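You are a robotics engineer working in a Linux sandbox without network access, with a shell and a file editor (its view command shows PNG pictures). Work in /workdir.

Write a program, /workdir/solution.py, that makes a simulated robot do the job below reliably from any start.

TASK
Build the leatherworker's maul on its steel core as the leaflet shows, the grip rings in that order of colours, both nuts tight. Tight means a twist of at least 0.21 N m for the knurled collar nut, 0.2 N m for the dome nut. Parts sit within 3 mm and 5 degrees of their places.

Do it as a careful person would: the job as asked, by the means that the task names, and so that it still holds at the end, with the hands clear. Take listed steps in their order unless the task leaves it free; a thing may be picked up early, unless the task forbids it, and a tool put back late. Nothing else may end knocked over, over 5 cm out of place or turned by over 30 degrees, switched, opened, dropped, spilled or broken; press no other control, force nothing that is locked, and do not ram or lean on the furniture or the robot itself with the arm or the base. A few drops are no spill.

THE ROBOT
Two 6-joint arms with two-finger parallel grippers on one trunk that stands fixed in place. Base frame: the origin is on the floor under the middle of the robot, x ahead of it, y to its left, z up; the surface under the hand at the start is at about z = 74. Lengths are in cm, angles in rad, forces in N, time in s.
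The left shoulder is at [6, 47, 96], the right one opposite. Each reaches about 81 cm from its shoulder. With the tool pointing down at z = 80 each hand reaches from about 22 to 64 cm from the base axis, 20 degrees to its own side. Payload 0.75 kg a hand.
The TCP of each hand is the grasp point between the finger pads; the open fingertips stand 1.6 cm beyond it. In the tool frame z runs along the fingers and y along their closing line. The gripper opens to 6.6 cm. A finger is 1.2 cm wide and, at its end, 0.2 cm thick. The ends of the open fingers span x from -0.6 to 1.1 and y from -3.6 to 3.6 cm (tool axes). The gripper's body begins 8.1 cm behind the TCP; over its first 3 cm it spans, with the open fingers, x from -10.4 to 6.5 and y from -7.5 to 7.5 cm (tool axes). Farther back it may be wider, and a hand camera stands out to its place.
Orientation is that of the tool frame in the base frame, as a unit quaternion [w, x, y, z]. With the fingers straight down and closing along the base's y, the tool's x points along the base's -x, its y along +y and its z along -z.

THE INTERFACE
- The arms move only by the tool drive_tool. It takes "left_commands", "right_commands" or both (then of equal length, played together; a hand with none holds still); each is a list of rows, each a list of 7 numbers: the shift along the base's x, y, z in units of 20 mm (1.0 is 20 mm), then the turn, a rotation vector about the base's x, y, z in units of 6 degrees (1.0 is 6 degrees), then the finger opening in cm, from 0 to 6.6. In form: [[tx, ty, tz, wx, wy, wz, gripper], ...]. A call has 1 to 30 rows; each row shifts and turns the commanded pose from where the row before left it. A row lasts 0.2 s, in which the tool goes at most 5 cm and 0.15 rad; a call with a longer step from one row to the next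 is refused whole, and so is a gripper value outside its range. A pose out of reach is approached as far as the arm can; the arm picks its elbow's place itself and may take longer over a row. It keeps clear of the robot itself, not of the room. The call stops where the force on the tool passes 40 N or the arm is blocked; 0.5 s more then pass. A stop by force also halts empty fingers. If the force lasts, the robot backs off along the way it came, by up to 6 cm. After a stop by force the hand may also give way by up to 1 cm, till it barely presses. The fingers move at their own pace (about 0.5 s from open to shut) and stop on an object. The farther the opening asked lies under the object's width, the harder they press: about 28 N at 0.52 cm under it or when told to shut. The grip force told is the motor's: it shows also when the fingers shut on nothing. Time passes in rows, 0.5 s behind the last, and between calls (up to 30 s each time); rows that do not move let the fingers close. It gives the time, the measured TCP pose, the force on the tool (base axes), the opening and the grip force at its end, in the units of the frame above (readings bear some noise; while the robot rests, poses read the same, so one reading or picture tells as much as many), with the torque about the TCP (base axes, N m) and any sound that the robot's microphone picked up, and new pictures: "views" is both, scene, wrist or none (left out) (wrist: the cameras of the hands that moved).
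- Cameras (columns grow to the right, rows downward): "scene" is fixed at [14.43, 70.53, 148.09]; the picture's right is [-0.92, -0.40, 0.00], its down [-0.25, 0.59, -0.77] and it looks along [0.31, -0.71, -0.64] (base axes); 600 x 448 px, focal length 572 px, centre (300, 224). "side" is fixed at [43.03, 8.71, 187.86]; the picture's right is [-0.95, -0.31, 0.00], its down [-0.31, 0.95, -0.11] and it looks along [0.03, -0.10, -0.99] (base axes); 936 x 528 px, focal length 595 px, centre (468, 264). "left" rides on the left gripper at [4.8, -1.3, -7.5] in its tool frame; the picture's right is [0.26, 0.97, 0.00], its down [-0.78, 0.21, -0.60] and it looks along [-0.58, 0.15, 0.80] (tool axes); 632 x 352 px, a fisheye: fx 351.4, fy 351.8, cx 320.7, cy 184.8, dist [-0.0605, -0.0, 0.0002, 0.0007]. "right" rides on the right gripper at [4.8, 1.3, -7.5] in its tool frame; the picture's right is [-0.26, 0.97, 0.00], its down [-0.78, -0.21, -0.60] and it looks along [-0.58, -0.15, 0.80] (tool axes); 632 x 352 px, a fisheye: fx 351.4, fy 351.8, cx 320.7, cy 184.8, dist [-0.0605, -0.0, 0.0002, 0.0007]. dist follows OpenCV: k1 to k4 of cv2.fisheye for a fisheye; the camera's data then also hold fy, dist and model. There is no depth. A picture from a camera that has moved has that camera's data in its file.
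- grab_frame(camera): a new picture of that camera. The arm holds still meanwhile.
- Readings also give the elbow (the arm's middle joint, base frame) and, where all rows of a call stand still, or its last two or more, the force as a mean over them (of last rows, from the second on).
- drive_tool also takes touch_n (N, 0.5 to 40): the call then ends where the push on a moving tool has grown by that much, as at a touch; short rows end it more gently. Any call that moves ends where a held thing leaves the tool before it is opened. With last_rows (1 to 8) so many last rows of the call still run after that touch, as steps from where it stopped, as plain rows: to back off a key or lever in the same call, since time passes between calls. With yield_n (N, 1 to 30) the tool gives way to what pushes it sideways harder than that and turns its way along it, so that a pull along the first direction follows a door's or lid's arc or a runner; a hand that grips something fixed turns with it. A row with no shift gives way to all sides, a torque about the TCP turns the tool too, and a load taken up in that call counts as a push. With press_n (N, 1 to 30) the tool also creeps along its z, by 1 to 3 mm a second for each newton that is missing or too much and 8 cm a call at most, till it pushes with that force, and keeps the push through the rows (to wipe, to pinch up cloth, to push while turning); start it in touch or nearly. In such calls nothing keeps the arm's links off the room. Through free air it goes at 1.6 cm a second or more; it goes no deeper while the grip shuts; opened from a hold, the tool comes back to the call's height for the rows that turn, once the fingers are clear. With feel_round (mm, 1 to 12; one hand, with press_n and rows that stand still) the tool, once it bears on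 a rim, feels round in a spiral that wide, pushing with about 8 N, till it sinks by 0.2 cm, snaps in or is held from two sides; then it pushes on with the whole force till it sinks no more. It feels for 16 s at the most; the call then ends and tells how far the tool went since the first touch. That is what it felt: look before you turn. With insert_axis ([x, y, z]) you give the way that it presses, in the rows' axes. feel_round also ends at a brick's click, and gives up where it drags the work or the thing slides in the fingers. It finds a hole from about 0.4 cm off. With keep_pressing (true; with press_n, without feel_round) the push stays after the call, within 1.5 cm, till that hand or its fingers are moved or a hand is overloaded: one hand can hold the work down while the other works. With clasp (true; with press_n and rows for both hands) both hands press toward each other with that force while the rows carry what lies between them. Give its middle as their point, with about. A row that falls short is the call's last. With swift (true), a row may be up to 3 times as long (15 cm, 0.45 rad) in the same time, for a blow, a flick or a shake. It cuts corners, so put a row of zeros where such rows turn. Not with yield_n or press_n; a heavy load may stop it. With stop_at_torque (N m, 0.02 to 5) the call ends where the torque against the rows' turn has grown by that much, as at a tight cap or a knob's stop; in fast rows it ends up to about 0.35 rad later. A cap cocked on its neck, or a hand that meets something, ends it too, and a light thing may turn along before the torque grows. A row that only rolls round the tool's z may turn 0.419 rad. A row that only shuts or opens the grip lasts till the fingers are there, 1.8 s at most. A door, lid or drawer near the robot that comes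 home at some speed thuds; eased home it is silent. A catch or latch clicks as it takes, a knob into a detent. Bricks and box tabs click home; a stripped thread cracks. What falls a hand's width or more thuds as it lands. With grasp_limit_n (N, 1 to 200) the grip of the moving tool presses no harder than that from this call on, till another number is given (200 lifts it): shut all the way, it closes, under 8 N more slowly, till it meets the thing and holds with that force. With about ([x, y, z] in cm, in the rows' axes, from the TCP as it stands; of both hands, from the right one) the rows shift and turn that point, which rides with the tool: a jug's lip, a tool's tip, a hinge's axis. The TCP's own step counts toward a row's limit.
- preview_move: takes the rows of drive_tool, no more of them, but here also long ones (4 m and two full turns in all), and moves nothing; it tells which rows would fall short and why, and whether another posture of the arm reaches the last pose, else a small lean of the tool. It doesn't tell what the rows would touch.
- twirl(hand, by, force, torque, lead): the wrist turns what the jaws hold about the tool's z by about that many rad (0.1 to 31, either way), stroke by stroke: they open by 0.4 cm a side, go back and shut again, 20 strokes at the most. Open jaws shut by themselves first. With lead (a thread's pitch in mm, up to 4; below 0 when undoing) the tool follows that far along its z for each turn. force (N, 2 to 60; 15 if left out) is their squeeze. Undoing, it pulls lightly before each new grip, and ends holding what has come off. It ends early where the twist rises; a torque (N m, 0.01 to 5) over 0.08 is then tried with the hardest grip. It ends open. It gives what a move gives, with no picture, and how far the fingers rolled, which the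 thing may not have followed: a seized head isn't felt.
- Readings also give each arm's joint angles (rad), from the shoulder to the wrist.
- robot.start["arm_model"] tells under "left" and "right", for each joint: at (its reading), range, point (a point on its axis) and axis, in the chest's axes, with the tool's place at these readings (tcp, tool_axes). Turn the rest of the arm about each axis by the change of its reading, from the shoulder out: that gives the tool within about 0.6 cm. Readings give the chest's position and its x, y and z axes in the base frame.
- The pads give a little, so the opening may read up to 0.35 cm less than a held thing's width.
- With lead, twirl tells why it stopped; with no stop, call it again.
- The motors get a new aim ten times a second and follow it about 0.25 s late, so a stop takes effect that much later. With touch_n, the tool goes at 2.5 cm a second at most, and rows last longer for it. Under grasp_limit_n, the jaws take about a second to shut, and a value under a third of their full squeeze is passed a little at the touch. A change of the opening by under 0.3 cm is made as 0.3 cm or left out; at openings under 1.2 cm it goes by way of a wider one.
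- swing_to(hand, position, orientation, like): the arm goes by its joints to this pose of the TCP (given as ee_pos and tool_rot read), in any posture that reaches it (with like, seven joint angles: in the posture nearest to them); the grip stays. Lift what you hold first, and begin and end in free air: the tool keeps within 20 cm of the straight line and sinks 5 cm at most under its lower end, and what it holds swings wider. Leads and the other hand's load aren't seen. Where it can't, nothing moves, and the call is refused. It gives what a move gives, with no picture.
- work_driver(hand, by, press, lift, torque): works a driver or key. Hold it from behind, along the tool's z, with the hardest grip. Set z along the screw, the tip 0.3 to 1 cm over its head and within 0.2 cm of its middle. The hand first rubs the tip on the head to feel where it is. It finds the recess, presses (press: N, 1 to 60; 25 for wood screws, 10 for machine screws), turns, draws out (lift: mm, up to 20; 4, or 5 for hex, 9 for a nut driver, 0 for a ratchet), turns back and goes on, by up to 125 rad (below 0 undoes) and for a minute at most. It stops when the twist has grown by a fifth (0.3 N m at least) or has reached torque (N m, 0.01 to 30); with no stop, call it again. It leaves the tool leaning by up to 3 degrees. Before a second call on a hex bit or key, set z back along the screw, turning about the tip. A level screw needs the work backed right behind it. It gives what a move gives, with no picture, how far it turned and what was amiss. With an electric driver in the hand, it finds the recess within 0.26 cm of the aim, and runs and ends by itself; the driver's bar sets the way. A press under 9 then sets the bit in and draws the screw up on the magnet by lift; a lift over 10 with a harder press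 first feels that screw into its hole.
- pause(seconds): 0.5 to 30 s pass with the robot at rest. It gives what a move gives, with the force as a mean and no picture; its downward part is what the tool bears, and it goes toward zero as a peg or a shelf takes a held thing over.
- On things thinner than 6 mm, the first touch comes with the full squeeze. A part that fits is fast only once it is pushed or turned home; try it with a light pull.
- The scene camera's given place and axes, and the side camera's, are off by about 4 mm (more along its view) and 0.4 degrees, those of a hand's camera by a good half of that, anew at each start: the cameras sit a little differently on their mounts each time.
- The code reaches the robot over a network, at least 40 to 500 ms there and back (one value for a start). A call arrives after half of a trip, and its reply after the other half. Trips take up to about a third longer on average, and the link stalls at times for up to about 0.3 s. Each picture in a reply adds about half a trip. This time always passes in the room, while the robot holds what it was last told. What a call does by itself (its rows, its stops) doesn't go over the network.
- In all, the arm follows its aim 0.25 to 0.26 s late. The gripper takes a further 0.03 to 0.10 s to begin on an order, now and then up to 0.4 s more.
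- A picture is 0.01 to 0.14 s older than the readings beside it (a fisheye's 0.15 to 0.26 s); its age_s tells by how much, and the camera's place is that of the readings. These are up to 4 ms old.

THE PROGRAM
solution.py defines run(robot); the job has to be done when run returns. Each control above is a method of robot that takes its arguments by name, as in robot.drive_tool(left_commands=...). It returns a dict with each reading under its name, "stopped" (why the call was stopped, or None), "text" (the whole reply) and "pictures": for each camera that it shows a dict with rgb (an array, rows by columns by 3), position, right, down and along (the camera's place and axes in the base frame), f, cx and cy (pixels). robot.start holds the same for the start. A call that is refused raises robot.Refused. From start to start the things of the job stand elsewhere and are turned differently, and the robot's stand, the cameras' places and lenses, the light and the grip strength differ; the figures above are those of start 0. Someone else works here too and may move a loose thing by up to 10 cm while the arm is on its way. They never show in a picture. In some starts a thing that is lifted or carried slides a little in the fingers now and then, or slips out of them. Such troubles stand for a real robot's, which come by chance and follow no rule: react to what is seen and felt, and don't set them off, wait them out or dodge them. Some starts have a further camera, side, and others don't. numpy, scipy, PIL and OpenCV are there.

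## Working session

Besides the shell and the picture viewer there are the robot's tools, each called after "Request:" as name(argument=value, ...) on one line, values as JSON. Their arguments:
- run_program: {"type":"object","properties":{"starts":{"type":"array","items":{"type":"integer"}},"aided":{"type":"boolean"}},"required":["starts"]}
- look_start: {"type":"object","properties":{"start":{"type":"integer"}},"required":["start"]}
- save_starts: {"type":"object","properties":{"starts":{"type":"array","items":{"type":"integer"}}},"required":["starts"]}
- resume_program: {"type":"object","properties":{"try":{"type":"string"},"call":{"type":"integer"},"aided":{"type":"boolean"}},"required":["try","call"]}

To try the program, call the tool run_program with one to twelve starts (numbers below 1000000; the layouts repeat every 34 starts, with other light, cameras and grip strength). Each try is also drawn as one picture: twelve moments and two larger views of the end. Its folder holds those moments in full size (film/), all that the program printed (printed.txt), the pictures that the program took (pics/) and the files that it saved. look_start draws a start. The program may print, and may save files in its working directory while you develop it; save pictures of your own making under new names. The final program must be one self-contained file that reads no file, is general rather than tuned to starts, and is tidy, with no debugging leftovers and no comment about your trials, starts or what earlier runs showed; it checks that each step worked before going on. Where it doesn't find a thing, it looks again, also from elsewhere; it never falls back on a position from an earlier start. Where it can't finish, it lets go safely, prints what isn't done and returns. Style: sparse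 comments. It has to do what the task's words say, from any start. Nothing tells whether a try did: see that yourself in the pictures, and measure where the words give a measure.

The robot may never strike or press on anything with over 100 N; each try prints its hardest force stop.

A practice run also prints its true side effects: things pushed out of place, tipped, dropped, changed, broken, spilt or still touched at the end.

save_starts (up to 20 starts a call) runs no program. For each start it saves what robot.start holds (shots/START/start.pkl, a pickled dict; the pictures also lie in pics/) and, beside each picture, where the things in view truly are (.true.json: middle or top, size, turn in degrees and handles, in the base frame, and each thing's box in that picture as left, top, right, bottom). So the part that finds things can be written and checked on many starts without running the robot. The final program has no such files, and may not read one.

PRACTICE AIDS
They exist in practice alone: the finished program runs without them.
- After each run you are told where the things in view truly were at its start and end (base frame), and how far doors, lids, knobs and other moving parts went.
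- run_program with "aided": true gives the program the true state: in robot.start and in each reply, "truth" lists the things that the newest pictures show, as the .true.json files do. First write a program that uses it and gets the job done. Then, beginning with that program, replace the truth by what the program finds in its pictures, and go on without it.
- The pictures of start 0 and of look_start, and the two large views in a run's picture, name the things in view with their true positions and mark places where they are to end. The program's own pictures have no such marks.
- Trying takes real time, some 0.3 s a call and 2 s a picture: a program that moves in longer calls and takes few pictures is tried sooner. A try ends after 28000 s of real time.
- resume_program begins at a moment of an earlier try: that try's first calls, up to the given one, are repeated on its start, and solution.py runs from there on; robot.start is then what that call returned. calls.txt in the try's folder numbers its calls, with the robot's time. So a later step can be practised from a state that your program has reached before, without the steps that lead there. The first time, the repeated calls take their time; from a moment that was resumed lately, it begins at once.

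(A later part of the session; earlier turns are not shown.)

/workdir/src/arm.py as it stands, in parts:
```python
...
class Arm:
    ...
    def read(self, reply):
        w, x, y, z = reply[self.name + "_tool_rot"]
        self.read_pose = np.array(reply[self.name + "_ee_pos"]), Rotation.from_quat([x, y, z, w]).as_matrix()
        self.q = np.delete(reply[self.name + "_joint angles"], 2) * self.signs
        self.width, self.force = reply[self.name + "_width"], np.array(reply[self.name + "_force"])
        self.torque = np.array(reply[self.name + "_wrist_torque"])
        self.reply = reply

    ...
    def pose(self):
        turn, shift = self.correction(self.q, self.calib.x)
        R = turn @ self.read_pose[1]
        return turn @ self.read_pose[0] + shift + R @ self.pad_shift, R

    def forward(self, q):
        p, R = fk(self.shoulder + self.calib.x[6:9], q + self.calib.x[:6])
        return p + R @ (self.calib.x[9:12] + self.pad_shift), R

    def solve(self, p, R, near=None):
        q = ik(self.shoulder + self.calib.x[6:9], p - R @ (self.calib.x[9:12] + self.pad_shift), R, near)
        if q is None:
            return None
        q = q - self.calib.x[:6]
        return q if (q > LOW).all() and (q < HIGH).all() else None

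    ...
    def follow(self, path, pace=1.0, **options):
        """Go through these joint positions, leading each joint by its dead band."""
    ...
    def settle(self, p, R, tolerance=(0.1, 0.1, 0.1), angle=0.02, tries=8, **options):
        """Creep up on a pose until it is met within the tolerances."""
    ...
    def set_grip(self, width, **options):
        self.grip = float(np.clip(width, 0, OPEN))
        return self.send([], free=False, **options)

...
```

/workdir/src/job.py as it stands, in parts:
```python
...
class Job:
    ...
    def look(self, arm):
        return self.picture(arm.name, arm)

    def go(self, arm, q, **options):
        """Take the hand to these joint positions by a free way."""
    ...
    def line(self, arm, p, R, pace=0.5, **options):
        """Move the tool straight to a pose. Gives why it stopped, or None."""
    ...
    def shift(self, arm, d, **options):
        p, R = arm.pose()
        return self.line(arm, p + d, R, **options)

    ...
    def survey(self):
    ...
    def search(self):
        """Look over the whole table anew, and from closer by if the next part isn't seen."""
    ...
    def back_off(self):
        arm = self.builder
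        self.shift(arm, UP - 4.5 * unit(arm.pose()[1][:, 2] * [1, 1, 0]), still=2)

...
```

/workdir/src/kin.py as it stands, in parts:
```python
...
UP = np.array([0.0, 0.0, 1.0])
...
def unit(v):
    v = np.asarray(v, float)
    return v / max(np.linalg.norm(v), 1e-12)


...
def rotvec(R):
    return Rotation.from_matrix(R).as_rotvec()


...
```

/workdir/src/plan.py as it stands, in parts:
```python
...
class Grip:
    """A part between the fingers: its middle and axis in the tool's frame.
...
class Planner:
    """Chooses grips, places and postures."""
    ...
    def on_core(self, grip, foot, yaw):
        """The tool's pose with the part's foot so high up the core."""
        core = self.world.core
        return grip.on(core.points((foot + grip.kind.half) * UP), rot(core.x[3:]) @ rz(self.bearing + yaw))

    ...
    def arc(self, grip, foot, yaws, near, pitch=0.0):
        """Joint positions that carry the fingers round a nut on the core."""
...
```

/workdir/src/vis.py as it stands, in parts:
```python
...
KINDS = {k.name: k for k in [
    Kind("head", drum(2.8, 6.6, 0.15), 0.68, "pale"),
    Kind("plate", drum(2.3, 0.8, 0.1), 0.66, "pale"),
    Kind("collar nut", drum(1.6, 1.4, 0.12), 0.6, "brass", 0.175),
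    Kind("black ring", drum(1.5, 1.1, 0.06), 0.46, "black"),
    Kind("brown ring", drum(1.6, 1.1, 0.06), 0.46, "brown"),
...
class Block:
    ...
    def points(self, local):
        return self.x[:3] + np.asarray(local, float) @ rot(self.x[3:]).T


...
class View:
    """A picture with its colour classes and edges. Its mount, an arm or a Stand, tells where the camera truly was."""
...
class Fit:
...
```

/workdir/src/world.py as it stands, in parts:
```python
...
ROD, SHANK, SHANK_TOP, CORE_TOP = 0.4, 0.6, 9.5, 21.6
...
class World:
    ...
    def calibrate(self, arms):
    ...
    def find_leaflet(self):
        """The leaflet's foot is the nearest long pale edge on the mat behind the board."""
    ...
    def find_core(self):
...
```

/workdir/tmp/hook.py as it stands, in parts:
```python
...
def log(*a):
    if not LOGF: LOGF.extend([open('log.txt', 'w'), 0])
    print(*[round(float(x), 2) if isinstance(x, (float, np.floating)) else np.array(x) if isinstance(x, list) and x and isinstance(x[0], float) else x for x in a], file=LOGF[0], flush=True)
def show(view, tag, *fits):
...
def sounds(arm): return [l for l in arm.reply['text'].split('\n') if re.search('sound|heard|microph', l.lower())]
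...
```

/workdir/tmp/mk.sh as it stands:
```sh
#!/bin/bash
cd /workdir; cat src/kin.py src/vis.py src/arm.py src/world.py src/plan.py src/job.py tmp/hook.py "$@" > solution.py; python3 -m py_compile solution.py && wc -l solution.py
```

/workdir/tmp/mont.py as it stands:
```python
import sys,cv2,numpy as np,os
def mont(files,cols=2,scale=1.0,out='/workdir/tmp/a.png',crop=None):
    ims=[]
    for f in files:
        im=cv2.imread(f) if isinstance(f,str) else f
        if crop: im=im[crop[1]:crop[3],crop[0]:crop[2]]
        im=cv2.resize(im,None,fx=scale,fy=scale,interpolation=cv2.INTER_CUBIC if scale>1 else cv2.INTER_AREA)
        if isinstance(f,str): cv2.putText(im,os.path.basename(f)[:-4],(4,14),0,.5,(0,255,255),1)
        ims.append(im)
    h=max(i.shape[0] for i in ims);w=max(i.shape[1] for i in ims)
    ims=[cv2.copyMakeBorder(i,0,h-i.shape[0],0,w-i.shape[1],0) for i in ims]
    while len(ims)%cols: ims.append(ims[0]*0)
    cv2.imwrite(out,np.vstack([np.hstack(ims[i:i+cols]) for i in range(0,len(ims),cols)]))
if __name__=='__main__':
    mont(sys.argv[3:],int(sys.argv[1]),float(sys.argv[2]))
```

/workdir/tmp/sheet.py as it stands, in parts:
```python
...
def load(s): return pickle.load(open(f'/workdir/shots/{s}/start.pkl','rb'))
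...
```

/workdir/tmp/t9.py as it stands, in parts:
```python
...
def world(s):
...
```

```bash
cd /workdir; awk '$2>476 && $2<495' runs/009_start12/calls.txt | tr '\n' ';'; cat > tmp/rebuild.py <<'E'

def rebuild(robot, run, pads, done):
    d = pickle.load(open(f'/workdir/runs/{run}/survey.pkl', 'rb'))
    now = robot.start
    class F: start = d['start']
    job = Job(F); job.robot = robot
    arms = {a.name: a for a in job.arms}; W = job.world
    for n, q, pic in d['shots']:
        if q is not None: arms[n].q = q
        W.views.append(View(pic, arms.get(n) or job.stands[n]))
    for a, s in zip(job.arms, pads): a.pad_shift = np.array(s); a.robot = robot
    W.calibrate(job.arms); W.find_core(); W.find_leaflet()
    W.views = []
    for a in job.arms:
        a.read(now); a.aim = a.read_pose; a.q_aim = a.q.copy(); a.grip = float(np.clip(a.width, 0, 6.6))
    job.planner = Planner(W, job.arms); job.builder = job.planner.builder
    for _ in range(done):
        kind = job.todo.pop(0)
        W.stack.append(Fit(kind, W.core.points((job.seat + kind.half) * UP), UP)); job.seat += 2 * kind.half
    log('core', W.core.points(CORE_TOP * UP))
    return job
E
cat > tmp/exp8.py <<'E'

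def yaw_true(job, tag):
    r = job.robot.grab_frame(camera='right'); T = r['truth']; T = T.get('things', T) if isinstance(T, dict) else T
    log('   truth', tag, [(t['name'].split()[-2:], t['centre'], t.get('yaw')) for t in T if re.search('nut|core|pommel|plate', t['name']) and abs(t['centre'][0] - 51) < 1])
def run(robot):
    try:
        job = rebuild(robot, '009_start12', [[0.22, -0.23, 0], [0, 0.1, -0.11]], 13)
        arm, planner, kind, foot = job.builder, job.planner, KINDS['dome nut'], 20.6
        yaws = np.radians(np.arange(70, 19, -5))
        for n, depth in enumerate((0.45, 1.0, 1.6, 2.3)):
            grip = Grip(kind, np.radians(80), depth)
            log('DEPTH', depth, grip.centre)
            p, R = planner.on_core(grip, foot, yaws[0]); arm.grip = grip.width
            if n == 0:
                job.line(arm, p - 4.5 * R[:, 2], R); job.line(arm, p + 0.3 * UP, R, still=2)
            for shut in (False, True) if n == 0 else (True,):
                arm.follow(planner.arc(grip, foot, yaws[[6, 3, 0]], arm.q), 1, still=2)
                ok = arm.settle(p, R, (0.1, 0.1, 0.12), 0.04, 4)
                yaw_true(job, 'before')
                if shut: arm.set_grip(0)
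                for q in planner.arc(grip, foot, yaws, arm.q)[1:]:
                    arm.follow([q], 1, free=False, still=2)
                    log('    ', shut, arm.pose()[0] - arm.forward(q)[0], np.degrees(rotvec(arm.pose()[1] @ arm.forward(q)[1].T)), arm.force, arm.torque, arm.width, arm.reply['right_finger_force'], sounds(arm))
                show(job.look(arm), 'grip')
                arm.set_grip(grip.width)
                yaw_true(job, 'after')
        grip = Grip(kind, np.radians(80), 1.0); p, R = planner.on_core(grip, foot, yaws[0])
        for shut, limit in ((0, 0.1), (0, 0.2), (1, 0.1), (1, 0.2), (1, 0.3), (1, 0.45), (1, 0.6)):
            arm.follow(planner.arc(grip, foot, yaws[[6, 3, 0]], arm.q), 1, still=2)
            ok = arm.settle(p, R, (0.1, 0.1, 0.12), 0.04, 4)
            if shut: arm.set_grip(0)
            st = arm.follow(planner.arc(grip, foot, yaws, arm.q)[1:], 1, free=False, stop_at_torque=limit)
            log('LIMIT', shut, limit, st, np.degrees(rotvec(arm.pose()[1] @ R.T)), arm.force, arm.torque, arm.reply['text'][:200] if st else '')
            arm.set_grip(grip.width)
            yaw_true(job, 'after')
    except Exception:
        log(traceback.format_exc())
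E
tmp/mk.sh tmp/rebuild.py tmp/exp8.py
```

```text
245 476.8 s drive_tool;246 477.0 s grab_frame;247 478.9 s drive_tool;248 480.9 s drive_tool;249 482.6 s drive_tool;250 484.3 s drive_tool;251 486.1 s drive_tool;252 487.8 s drive_tool;253 488.7 s drive_tool;254 490.7 s drive_tool;255 490.9 s grab_frame;1682 solution.py
```

Request:
resume_program(try="009_start12", call=802, aided=true)

```text
start 12: the program ran to its end; ended at 1609 s after 122 calls; force stops 0; side effects: none; picture: runs/010_start12/film.png
truly, at the start (base frame, cm): maul head middle [55.8, -1.6, 78.5], turned -5.0 degrees; head plate middle [43.8, -0.9, 75.6], turned 123.0 degrees; leather grip ring middle [35.2, -33.9, 74.5], turned 50.0 degrees; leather grip ring middle [40.0, 13.8, 75.7], turned 121.0 degrees; leather grip ring middle [52.8, -43.2, 75.7], turned -81.0 degrees; leather grip ring middle [53.9, 6.4, 75.7], turned 162.0 degrees; leather grip ring middle [40.0, 5.5, 75.7], turned 81.0 degrees; leather grip ring middle [38.5, -18.2, 75.5], turned -83.0 degrees; leather grip ring middle [57.6, 12.2, 75.7], turned -24.0 degrees; leather grip ring middle [44.6, -18.0, 75.7], turned 98.0 degrees; leather grip ring middle [56.8, 22.3, 75.7], turned -81.0 degrees; brass pommel middle [64.6, -39.7, 75.6], turned 133.0 degrees; knurled collar nut middle [44.6, -9.0, 75.9], turned -18.0 degrees; dome nut middle [48.5, -30.0, 76.2], turned 176.0 degrees; maul core middle [51.0, -13.5, 86.0], turned -90.0 degrees; maul board middle [53.0, -13.5, 74.9], turned -90.0 degrees
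truly, at the end (base frame, cm): maul head middle [51.1, -13.5, 79.5], turned -40.0 degrees; head plate middle [51.1, -13.5, 83.2], turned -154.0 degrees; leather grip ring middle [51.1, -13.5, 85.5], turned 52.0 degrees; leather grip ring middle [51.1, -13.5, 93.2], turned 63.0 degrees; leather grip ring middle [51.1, -13.5, 89.9], turned -49.0 degrees; leather grip ring middle [51.1, -13.5, 88.8], turned 157.0 degrees; leather grip ring middle [51.0, -13.5, 87.7], turned 37.0 degrees; leather grip ring middle [51.1, -13.5, 91.0], turned 120.0 degrees; leather grip ring middle [51.1, -13.5, 92.1], turned -76.0 degrees; leather grip ring middle [51.1, -13.5, 86.6], turned 159.0 degrees; leather grip ring middle [51.1, -13.5, 94.3], turned -118.0 degrees; brass pommel middle [51.1, -13.5, 95.3], turned 126.0 degrees; knurled collar nut middle [51.0, -13.5, 84.3], turned -60.0 degrees; dome nut middle [51.0, -13.5, 96.8], turned 154.0 degrees; maul core middle [51.0, -13.5, 86.0], turned -91.0 degrees; maul board middle [53.0, -13.5, 74.9], turned -90.0 degrees
truly, parts that move: brown mailer right inner wall turns from 90 (shut) to 0 (open) degrees: 0 at the start, 0 to 0 on the way, 0 at the end
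```

```bash
cd /workdir; ls runs | tail -3; cat runs/010_start12/log.txt | grep -v "^      T" | cut -c1-210
```

```text
009_start4
009_start5
010_start12
core [ 50.92 -13.41  96.8 ]
DEPTH 0.45 [0.26 0.   1.01]
   truth before [(['head', 'plate'], [51.1, -13.5, 83.2], -154.0), (['brass', 'pommel'], [51.1, -13.5, 95.3], 138.0), (['collar', 'nut'], [51.0, -13.5, 84.3], -59.0), (['dome', 'nut'], [51.0, -13.5, 96.8], 167.
     False [ 0.08 -0.02  0.02] [0.12 0.32 0.04] [ 6.   0.9 -2.4] [0.03 0.   0.14] 3.82 0.1 []
     False [ 0.07 -0.01 -0.  ] [0.19 0.23 0.06] [ 5.6  0.9 -2.3] [0.01 0.03 0.1 ] 3.82 0.1 []
     False [0.09 0.   0.02] [ 0.36  0.13 -0.03] [ 6.7  1.5 -2.2] [0.02 0.02 0.12] 3.82 0.0 []
     False [ 0.11 -0.01  0.01] [0.44 0.32 0.13] [ 6.8  1.5 -2.3] [0.04 0.04 0.14] 3.82 0.1 []
     False [0.07 0.03 0.08] [0.49 0.01 0.07] [ 5.3  1.2 -2. ] [0.08 0.01 0.1 ] 3.82 0.0 []
     False [0.09 0.03 0.06] [ 0.37 -0.02 -0.21] [ 5.   1.3 -2.2] [ 0.07 -0.01  0.14] 3.82 0.0 []
     False [ 0.02 -0.06  0.02] [ 0.43  0.15 -0.16] [ 4.   1.1 -3. ] [ 0.1  -0.03  0.04] 3.82 0.1 []
     False [0.05 0.07 0.05] [ 0.26  0.04 -0.2 ] [ 4.6  1.4 -2.7] [ 0.04 -0.01  0.1 ] 3.82 0.0 []
     False [ 0.06 -0.04  0.13] [ 0.36 -0.03 -0.02] [ 4.6  1.8 -2.1] [ 0.06 -0.02  0.15] 3.82 0.0 []
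     False [ 0.05 -0.01 -0.02] [ 0.54  0.21 -0.05] [ 4.4  1.2 -2. ] [ 0.08 -0.03  0.06] 3.82 0.1 []
   [1]
   truth after [(['head', 'plate'], [51.1, -13.5, 83.2], -154.0), (['brass', 'pommel'], [51.1, -13.5, 95.3], 138.0), (['collar', 'nut'], [51.0, -13.5, 84.3], -59.0), (['dome', 'nut'], [51.0, -13.5, 96.8], 167.0
   truth before [(['head', 'plate'], [51.1, -13.5, 83.2], -154.0), (['brass', 'pommel'], [51.1, -13.5, 95.3], 138.0), (['collar', 'nut'], [51.0, -13.5, 84.3], -59.0), (['dome', 'nut'], [51.0, -13.5, 96.8], 167.
     True [-0.04 -0.02  0.02] [0.03 0.09 0.18] [ 5.2  1.1 -1.7] [0.03 0.06 0.21] 2.5 25.2 []
     True [-0.07 -0.05  0.03] [ 0.05 -0.16  0.28] [ 6.5  1.  -2.5] [ 0.01 -0.02  0.23] 2.48 25.0 []
     True [-0.09 -0.01  0.01] [0.01 0.01 0.1 ] [ 5.8  1.5 -2.1] [-0.02  0.01  0.24] 2.48 25.0 []
     True [-0.08  0.04  0.01] [0.26 0.04 0.22] [ 5.9  1.2 -2. ] [0.04 0.03 0.24] 2.5 25.1 []
     True [-0.07  0.02  0.01] [-0.01  0.14  0.47] [ 5.3  1.  -2. ] [ 0.06 -0.04  0.22] 2.5 24.7 []
     True [-0.08  0.05  0.02] [ 0.49 -0.12  0.03] [ 4.5  2.  -2.4] [ 0.   -0.04  0.23] 2.52 24.4 []
     True [-0.05  0.1   0.02] [ 0.09 -0.17  0.28] [ 4.6  1.  -2.9] [ 0.02 -0.06  0.2 ] 2.52 25.2 []
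     True [-0.02  0.13  0.03] [ 0.11 -0.16 -0.06] [ 5.8  2.4 -2.1] [-0.02  0.02  0.17] 2.5 25.2 []
     True [-0.05  0.07  0.01] [ 0.19 -0.03  0.17] [ 5.6  2.2 -3.1] [ 0.04 -0.09  0.19] 2.5 24.7 []
     True [-0.05  0.05  0.01] [ 0.23 -0.08 -0.12] [ 4.   2.6 -1.5] [-0.03  0.05  0.16] 2.48 25.1 []
   [2]
   truth after [(['head', 'plate'], [51.1, -13.5, 83.2], -155.0), (['brass', 'pommel'], [51.1, -13.5, 95.3], 134.0), (['collar', 'nut'], [51.0, -13.5, 84.3], -59.0), (['dome', 'nut'], [51.0, -13.5, 96.8], 164.0
DEPTH 1.0 [0.36 0.   0.47]
   truth before [(['head', 'plate'], [51.1, -13.5, 83.2], -155.0), (['brass', 'pommel'], [51.1, -13.5, 95.3], 134.0), (['collar', 'nut'], [51.0, -13.5, 84.3], -59.0), (['dome', 'nut'], [51.0, -13.5, 96.8], 164.
     True [-0.11  0.02  0.02] [ 0.36 -0.08  0.04] [ 6.7  1.8 -2.2] [ 0.01 -0.05  0.21] 2.45 25.1 []
     True [-0.16  0.16  0.05] [0.32 0.1  0.08] [ 6.3  2.6 -2.4] [0.06 0.01 0.08] 2.27 24.6 []
     True [-0.16  0.18  0.07] [0.18 0.16 0.14] [ 6.8  2.  -3.1] [0.05 0.03 0.15] 2.21 25.1 []
     True [-0.17  0.13  0.1 ] [0.03 0.01 0.2 ] [ 5.2  3.  -1.5] [ 0.08 -0.02  0.21] 2.2 25.2 []
     True [-0.11  0.09  0.1 ] [ 0.38 -0.12  0.08] [ 6.3  2.7 -3. ] [ 0.09 -0.02  0.23] 2.18 24.8 []
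     True [-0.06  0.15  0.11] [ 0.35 -0.25  0.03] [ 5.4  3.  -1.2] [ 0.09 -0.03  0.26] 2.18 25.0 []
     True [-0.03  0.13  0.13] [ 0.44 -0.16  0.03] [ 5.3  2.2 -2.8] [0.13 0.01 0.19] 2.18 24.6 []
     True [-0.06  0.06  0.11] [ 0.43 -0.34  0.07] [ 6.4  1.4 -2.7] [ 0.02 -0.05  0.19] 2.18 24.7 []
     True [-0.    0.05  0.11] [ 0.36 -0.01  0.33] [ 5.6  2.5 -2. ] [ 0.07 -0.07  0.17] 2.2 24.9 []
     True [0.   0.12 0.13] [ 0.31 -0.21  0.24] [ 4.5  3.2 -1.7] [ 0.07 -0.11  0.16] 2.18 25.3 []
   [3]
   truth after [(['head', 'plate'], [51.1, -13.5, 83.2], -154.0), (['brass', 'pommel'], [51.1, -13.5, 95.3], 133.0), (['collar', 'nut'], [51.0, -13.5, 84.3], -59.0), (['dome', 'nut'], [51.0, -13.5, 96.8], 161.0
DEPTH 1.6 [ 0.46  0.   -0.12]
   truth before [(['head', 'plate'], [51.1, -13.5, 83.2], -154.0), (['brass', 'pommel'], [51.1, -13.5, 95.3], 133.0), (['collar', 'nut'], [51.0, -13.5, 84.3], -59.0), (['dome', 'nut'], [51.0, -13.5, 96.8], 161.
     True [-0.06 -0.    0.08] [0.32 0.12 0.  ] [ 5.8  2.6 -2.1] [0.03 0.06 0.22] 2.2 25.4 []
     True [-0.12  0.14  0.09] [-0.08 -0.01  0.13] [ 7.   2.5 -2.1] [ 0.03 -0.02  0.22] 2.18 25.0 []
     True [-0.09  0.21  0.06] [ 0.29 -0.05  0.49] [ 5.9  3.6 -1.8] [ 0.03 -0.03  0.21] 2.18 25.2 []
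     True [-0.18  0.22  0.1 ] [ 0.2  -0.08  0.26] [ 7.5  2.5 -2. ] [0.07 0.   0.22] 2.16 25.0 []
     True [-0.1   0.28  0.1 ] [ 0.6  -0.27  0.19] [ 6.5  3.  -2.4] [ 0.13 -0.02  0.18] 2.14 24.9 []
     True [-0.06  0.2   0.13] [ 0.4 -0.2  0.3] [ 5.7  2.3 -2.7] [0.   0.02 0.22] 2.14 25.4 []
     True [-0.07  0.15  0.12] [ 0.3  -0.28  0.02] [ 5.1  2.8 -1.7] [-0.05  0.01  0.21] 2.16 25.3 []
     True [-0.05  0.12  0.1 ] [ 0.27 -0.16  0.08] [ 4.7  2.1 -3. ] [ 0.14 -0.06  0.2 ] 2.18 24.6 []
     True [-0.13  0.16  0.13] [ 0.2  -0.26  0.23] [ 7.   3.9 -2.7] [-0.04 -0.1   0.11] 2.16 25.0 []
     True [-0.07  0.14  0.14] [ 0.25 -0.16  0.25] [ 5.4  3.5 -0.6] [-0.02  0.04  0.13] 2.14 25.4 []
   [4]
   truth after [(['head', 'plate'], [51.1, -13.5, 83.2], -154.0), (['brass', 'pommel'], [51.1, -13.5, 95.3], 130.0), (['collar', 'nut'], [51.0, -13.5, 84.3], -59.0), (['dome', 'nut'], [51.0, -13.5, 96.8], 158.0
DEPTH 2.3 [ 0.58  0.   -0.81]
   truth before [(['head', 'plate'], [51.1, -13.5, 83.2], -154.0), (['brass', 'pommel'], [51.1, -13.5, 95.3], 130.0), (['collar', 'nut'], [51.0, -13.5, 84.3], -59.0), (['dome', 'nut'], [51.0, -13.5, 96.8], 158.
     True [-0.11 -0.    0.09] [ 0.34 -0.02  0.12] [ 6.2  0.4 -1.7] [ 0.   -0.02  0.19] 2.07 24.2 []
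     True [-0.1   0.1   0.09] [0.13 0.1  0.23] [ 6.   1.8 -2.3] [0.11 0.06 0.2 ] 2.03 25.1 []
     True [-0.11  0.2   0.11] [ 0.53 -0.1   0.26] [ 6.1  2.5 -1. ] [ 0.04 -0.02  0.2 ] 2.02 24.6 []
     True [-0.06  0.2   0.14] [0.54 0.11 0.12] [ 5.8  2.1 -2.2] [0.   0.04 0.16] 2.0 25.0 []
     True [-0.07  0.26  0.11] [ 0.42 -0.1   0.33] [ 5.7  3.5 -2.2] [ 0.06 -0.08  0.23] 1.96 25.1 []
     True [-0.1   0.24  0.15] [ 0.27 -0.31  0.52] [ 6.5  2.4 -2.3] [ 0.1  -0.06  0.26] 1.94 24.8 []
     True [-0.14  0.22  0.18] [ 0.46 -0.39  0.08] [ 6.   3.  -1.1] [ 0.08 -0.07  0.23] 1.94 24.8 []
     True [-0.04  0.21  0.19] [ 0.38 -0.19  0.31] [ 6.   2.9 -1.5] [ 0.06 -0.08  0.14] 1.93 25.2 []
     True [-0.09  0.21  0.23] [ 0.5  -0.39 -0.04] [ 6.2  2.4 -1.4] [ 0.02 -0.1   0.15] 1.91 24.5 []
     True [0.02 0.16 0.23] [ 0.54 -0.37  0.38] [ 4.5  3.2 -1.1] [ 0.1  -0.12  0.2 ] 1.87 24.7 []
   [5]
   truth after [(['head', 'plate'], [51.1, -13.5, 83.2], -154.0), (['brass', 'pommel'], [51.1, -13.5, 95.3], 129.0), (['collar', 'nut'], [51.0, -13.5, 84.3], -59.0), (['dome', 'nut'], [51.0, -13.5, 96.8], 158.0
LIMIT 0 0.1 None [  0.44   0.27 -50.27] [ 4.7  0.1 -3.6] [ 0.1  -0.03  0.06] 
   truth after [(['head', 'plate'], [51.1, -13.5, 83.2], -154.0), (['brass', 'pommel'], [51.1, -13.5, 95.3], 129.0), (['collar', 'nut'], [51.0, -13.5, 84.3], -59.0), (['dome', 'nut'], [51.0, -13.5, 96.8], 158.0
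LIMIT 0 0.2 None [  0.48   0.07 -50.02] [ 5.1  2.4 -3.1] [ 0.06 -0.01  0.07] 
   truth after [(['head', 'plate'], [51.1, -13.5, 83.2], -154.0), (['brass', 'pommel'], [51.1, -13.5, 95.3], 129.0), (['collar', 'nut'], [51.0, -13.5, 84.3], -59.0), (['dome', 'nut'], [51.0, -13.5, 96.8], 158.0
LIMIT 1 0.1 stopped in row 9 (right hand): the torque grew by the amount asked; the commanded pose is now the measured one [ -0.06  -0.37 -36.77] [-3.5 -0.3 -0.6] [ 0.02  0.   -0.17] clock: 1564.7
left_ee_pos: [21.7, 51.62, 104.21]
left_tool_rot: [-0.007, -0.003, 1.0, -0.01]
left_force: [0.0, 0.0, -1.0]
left_wrist_torque: [0.04, 0.0, 0.0]
left_width: 4.25
left_finger_force: 0.1
le
   truth after [(['head', 'plate'], [51.1, -13.5, 83.2], -153.0), (['brass', 'pommel'], [51.1, -13.5, 95.3], 130.0), (['collar', 'nut'], [51.0, -13.5, 84.3], -58.0), (['dome', 'nut'], [51.0, -13.5, 96.8], 158.0
LIMIT 1 0.2 None [ -0.28  -0.21 -49.62] [ 4.7  2.2 -4. ] [ 0.1  -0.09  0.16] 
   truth after [(['head', 'plate'], [51.1, -13.5, 83.2], -154.0), (['brass', 'pommel'], [51.1, -13.5, 95.3], 128.0), (['collar', 'nut'], [51.0, -13.5, 84.3], -59.0), (['dome', 'nut'], [51.0, -13.5, 96.8], 156.0
LIMIT 1 0.3 None [ -0.27  -0.24 -49.98] [ 4.9  2.6 -3.9] [-0.01 -0.03  0.09] 
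   truth after [(['head', 'plate'], [51.1, -13.5, 83.2], -154.0), (['brass', 'pommel'], [51.1, -13.5, 95.3], 128.0), (['collar', 'nut'], [51.0, -13.5, 84.3], -59.0), (['dome', 'nut'], [51.0, -13.5, 96.8], 156.0
LIMIT 1 0.45 None [ -0.14  -0.19 -49.58] [ 5.9  4.4 -3.9] [ 0.12 -0.03  0.26] 
   truth after [(['head', 'plate'], [51.1, -13.5, 83.2], -154.0), (['brass', 'pommel'], [51.1, -13.5, 95.3], 127.0), (['collar', 'nut'], [51.0, -13.5, 84.3], -59.0), (['dome', 'nut'], [51.0, -13.5, 96.8], 155.0
LIMIT 1 0.6 None [ -0.06  -0.4  -50.  ] [ 5.9  1.2 -2.7] [ 0.07 -0.11  0.3 ] 
   truth after [(['head', 'plate'], [51.1, -13.5, 83.2], -154.0), (['brass', 'pommel'], [51.1, -13.5, 95.3], 126.0), (['collar', 'nut'], [51.0, -13.5, 84.3], -60.0), (['dome', 'nut'], [51.0, -13.5, 96.8], 154.0
```

```bash
cd /workdir; python3 - <<'E'
import sys; sys.path.insert(0,'tmp')
from mont import mont
import glob
mont(sorted(glob.glob('runs/010_start12/d00[2-5]*.jpg')),2,1.3,crop=(300,60,1000,500))
E
ls runs/010_start12/film runs/010_start12/pics | head -30
```

```text
runs/010_start12/film:
00_0s.png
01_51s.png
02_108s.png
03_159s.png
04_247s.png
05_386s.png
06_595s.png
07_775s.png
08_954s.png
09_1115s.png
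10_1372s.png
11_1609s.png

runs/010_start12/pics:
870_right.json
870_right.png
882_right.json
882_right.png
884_right.json
884_right.png
887_right.json
887_right.png
899_right.json
899_right.png
901_right.json
901_right.png
904_right.json
904_right.png
916_right.json
```

View /workdir/tmp/a.png

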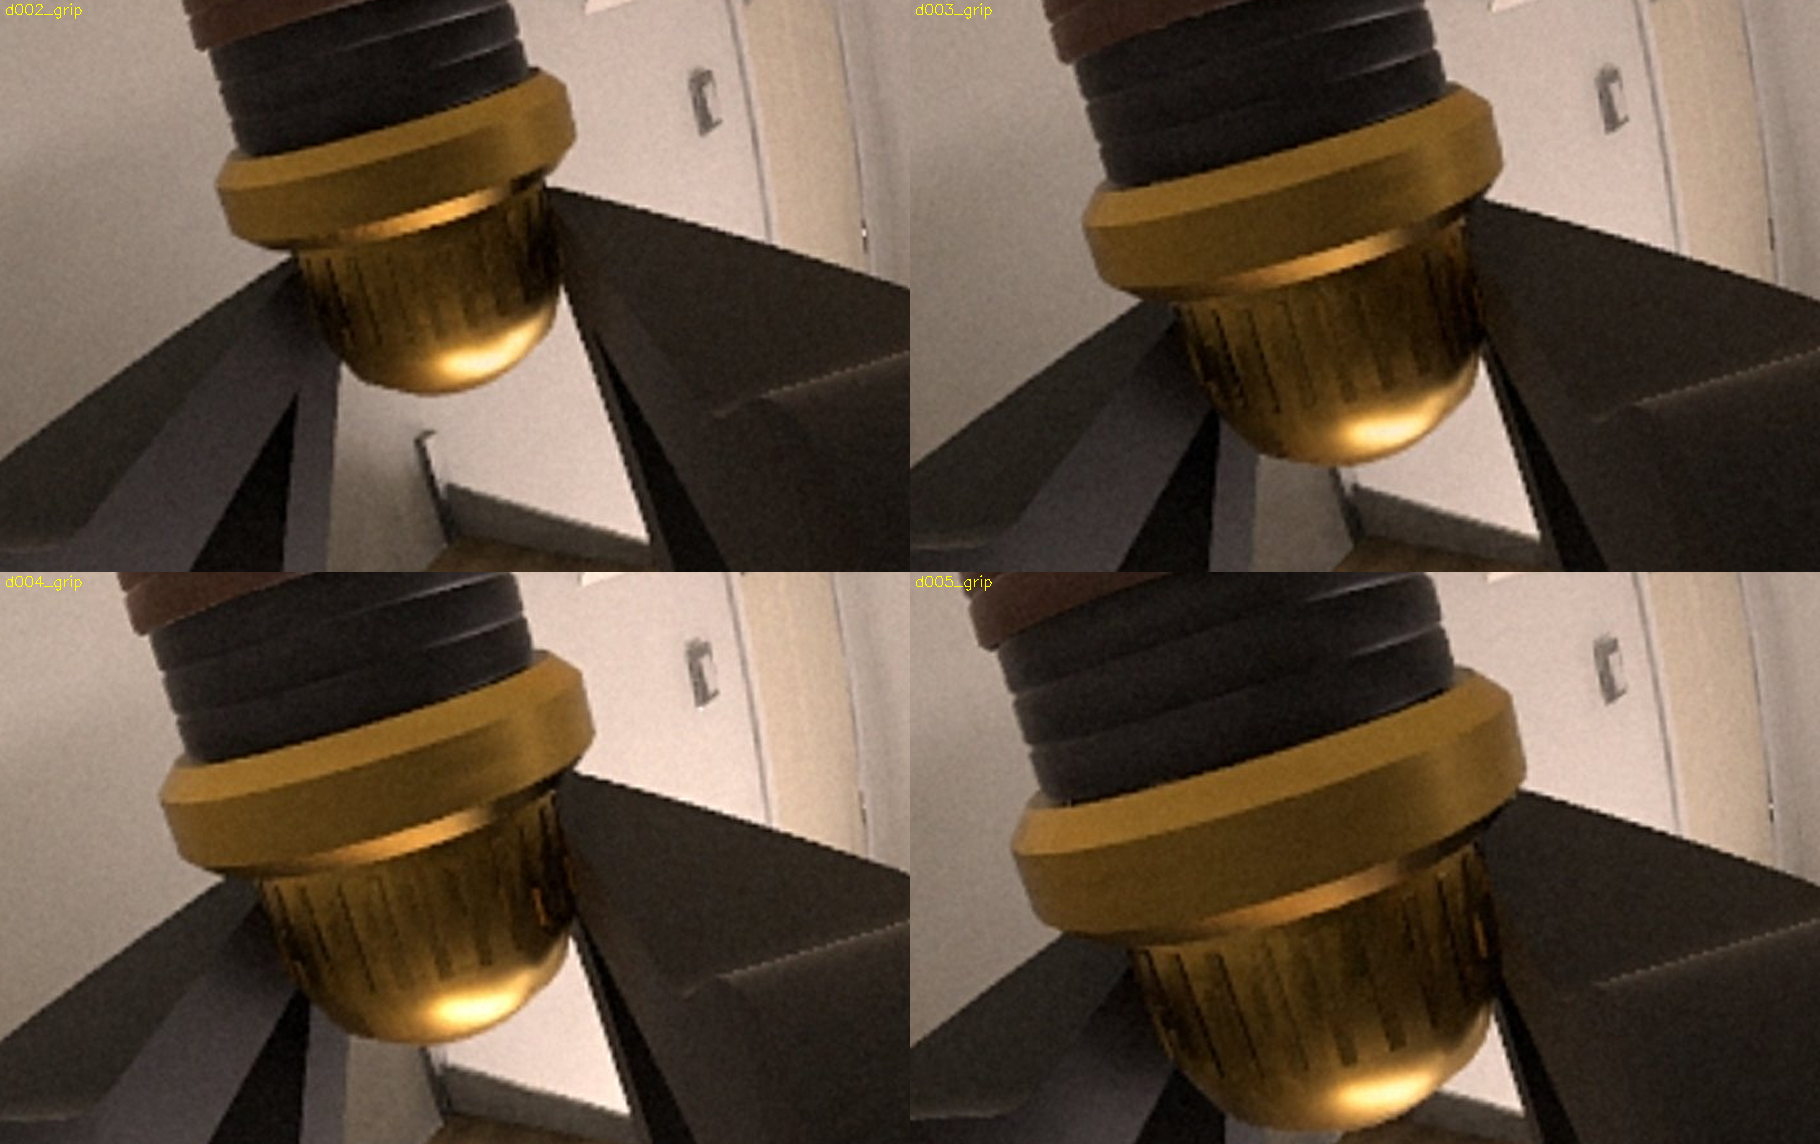

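```bash
cd /workdir; cat > tmp/exp8.py <<'E'

def yaw_true(job, full=False):
    r = job.robot.grab_frame(camera='right'); T = r['truth']; T = T.get('things', T) if isinstance(T, dict) else T
    if full: log(r['text'][:3000], [t for t in T if 'dome' in t['name']])
    return [(t['name'].split()[-2][:4], t.get('yaw')) for t in T if re.search('dome|core|pommel', t['name'])]
def run(robot):
    try:
        log(time.ctime())
        job = rebuild(robot, '009_start12', [[0.22, -0.23, 0], [0, 0.1, -0.11]], 13)
        arm, planner, kind, foot = job.builder, job.planner, KINDS['dome nut'], 20.6
        grip = Grip(kind, np.radians(80), 0.45); arm.grip = grip.width
        def at(yaw, g=None): return planner.on_core(g or grip, foot, np.radians(yaw))
        def steps(yaws, look=True):
            for q, y in zip(planner.arc(grip, foot, np.radians(yaws), arm.q), yaws):
                arm.follow([q], 1, free=False, still=5)
                log('   ', y, np.degrees(rotvec(arm.pose()[1] @ arm.forward(q)[1].T))[2], arm.force, arm.torque, arm.width, yaw_true(job) if look else '', sounds(arm))
        def goto(yaw, frm):
            arm.follow(planner.arc(grip, foot, np.radians(np.linspace(frm, yaw, 6)), arm.q), 1, still=2)
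            arm.settle(*at(yaw), (0.1, 0.1, 0.12), 0.04, 4)
        p, R = at(70)
        job.line(arm, p - 4.5 * R[:, 2], R); job.line(arm, p + 0.3 * UP, R, still=2)
        log('free cw'); goto(70, 70); steps(np.arange(66, 24, -4), False)
        log('free ccw'); steps(np.arange(30, 71, 4), False)
        goto(26, 70)
        log('loosen', yaw_true(job, True)); arm.set_grip(0); steps(np.arange(30, 71, 4))
        arm.set_grip(grip.width); goto(45, 70); arm.set_grip(0); log('loosen more'); steps([55, 70])
        log('tighten'); steps(np.arange(67, 24, -3))
        arm.set_grip(grip.width); goto(70, 25); arm.set_grip(0); log('again'); steps(np.arange(67, 24, -3))
        arm.set_grip(grip.width); goto(50, 25); arm.set_grip(0); log('pull')
        p, R = arm.pose()
        for k in range(1, 6):
            job.line(arm, p - 0.12 * k * unit(R[:, 2] * [1, 1, 0]), R, free=False, still=4)
            log('   ', k, (arm.pose()[0] - p) @ R, arm.force @ R, arm.width)
        arm.set_grip(grip.width); goto(50, 50); log('pull free')
        p, R = arm.pose()
        for k in range(1, 6):
            job.line(arm, p - 0.12 * k * unit(R[:, 2] * [1, 1, 0]), R, free=False, still=4)
            log('   ', k, (arm.pose()[0] - p) @ R, arm.force @ R, arm.width)
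        goto(70, 50)
        for pace in (3, 3):
            arm.set_grip(0); arm.follow(planner.arc(grip, foot, np.radians(np.arange(62, -70, -8)), arm.q), pace, free=False)
            log('fast', arm.torque, yaw_true(job)); arm.set_grip(grip.width)
            arm.follow(planner.arc(grip, foot, np.radians(np.arange(-58, 71, 8)), arm.q), 2, still=2); goto(70, 70)
        job.back_off(); job.shift(arm, 3 * UP)
        top = Grip(kind, 0.0); c = job.world.core.points((foot + kind.half) * UP)
        for tilt in (0, 4, 8):
            top = Grip(kind, np.radians(tilt)); p, R = planner.on_core(top, foot, 0)
            if arm.solve(p, R) is not None and arm.solve(p, R)[2] > 0.3: break
        log('top', tilt, arm.solve(p, R), top.centre)
        g2 = Grip(kind, np.radians(40)); 
        p2, R2 = planner.on_core(g2, foot + 2, 0); job.go(arm, arm.solve(p2, R2)); 
        job.line(arm, *planner.on_core(g2, foot, 0), still=2)
        for t in (30, 20, 12, tilt):
            job.line(arm, *planner.on_core(Grip(kind, np.radians(t)), foot, 0), still=2)
        log(arm.settle(p, R, (0.08, 0.08, 0.1), 0.03, 6), arm.pose()[0] - p, yaw_true(job)); show(job.look(arm), 'top')
        for torque in (0.15, 0.25, 0.5):
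            r = robot.twirl(hand='right', by=1.5, force=40, torque=torque, lead=1.25); arm.read(r)
            log('twirl', torque, r['stopped'], r['text'][:1200], yaw_true(job))
    except Exception:
        log(traceback.format_exc())
    log(time.ctime())
E
tmp/mk.sh tmp/rebuild.py tmp/exp8.py
```

```text
1706 solution.py
```

Request:
resume_program(try="009_start12", call=802, aided=true)

```text
start 12: the program ran to its end; ended at 1645 s after 151 calls; force stops 1, the hardest at 60 N; side effects: maul ring is still touched; maul ring does not stay where it was left; maul plate does not stay where it was left; maul head does not stay where it was left; maul ring does not stay where it was left; maul pommel does not stay where it was left; picture: runs/011_start12/film.png
truly, at the start (base frame, cm): maul head middle [55.8, -1.6, 78.5], turned -5.0 degrees; head plate middle [43.8, -0.9, 75.6], turned 123.0 degrees; leather grip ring middle [35.2, -33.9, 74.5], turned 50.0 degrees; leather grip ring middle [40.0, 13.8, 75.7], turned 121.0 degrees; leather grip ring middle [52.8, -43.2, 75.7], turned -81.0 degrees; leather grip ring middle [53.9, 6.4, 75.7], turned 162.0 degrees; leather grip ring middle [40.0, 5.5, 75.7], turned 81.0 degrees; leather grip ring middle [38.5, -18.2, 75.5], turned -83.0 degrees; leather grip ring middle [57.6, 12.2, 75.7], turned -24.0 degrees; leather grip ring middle [44.6, -18.0, 75.7], turned 98.0 degrees; leather grip ring middle [56.8, 22.3, 75.7], turned -81.0 degrees; brass pommel middle [64.6, -39.7, 75.6], turned 133.0 degrees; knurled collar nut middle [44.6, -9.0, 75.9], turned -18.0 degrees; dome nut middle [48.5, -30.0, 76.2], turned 176.0 degrees; maul core middle [51.0, -13.5, 86.0], turned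 -90.0 degrees; maul board middle [53.0, -13.5, 74.9], turned -90.0 degrees
truly, at the end (base frame, cm): maul head middle [50.4, -13.4, 80.0], turned -39.0 degrees; head plate middle [49.8, -13.2, 83.6], turned -153.0 degrees; leather grip ring middle [49.3, -13.1, 85.9], turned 55.0 degrees; leather grip ring middle [48.0, -12.9, 93.5], turned 70.0 degrees; leather grip ring middle [48.6, -13.0, 90.2], turned -45.0 degrees; leather grip ring middle [48.8, -13.1, 89.1], turned 161.0 degrees; leather grip ring middle [48.9, -13.1, 88.1], turned 42.0 degrees; leather grip ring middle [48.4, -13.0, 91.3], turned 126.0 degrees; leather grip ring middle [48.2, -13.0, 92.4], turned -69.0 degrees; leather grip ring middle [49.2, -13.1, 87.0], turned 162.0 degrees; leather grip ring middle [47.8, -12.9, 94.5], turned -110.0 degrees; brass pommel middle [47.7, -12.9, 95.5], turned 135.0 degrees; knurled collar nut middle [49.5, -13.2, 84.7], turned -58.0 degrees; dome nut middle [47.3, -12.8, 97.0], turned 165.0 degrees; maul core middle [49.2, -13.2, 86.4], turned -91.0 degrees; maul board middle [53.0, -13.5, 74.9], turned -90.0 degrees
truly, parts that move: brown mailer right inner wall turns from 90 (shut) to 0 (open) degrees: 0 at the start, 0 to 0 on the way, 0 at the end
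```

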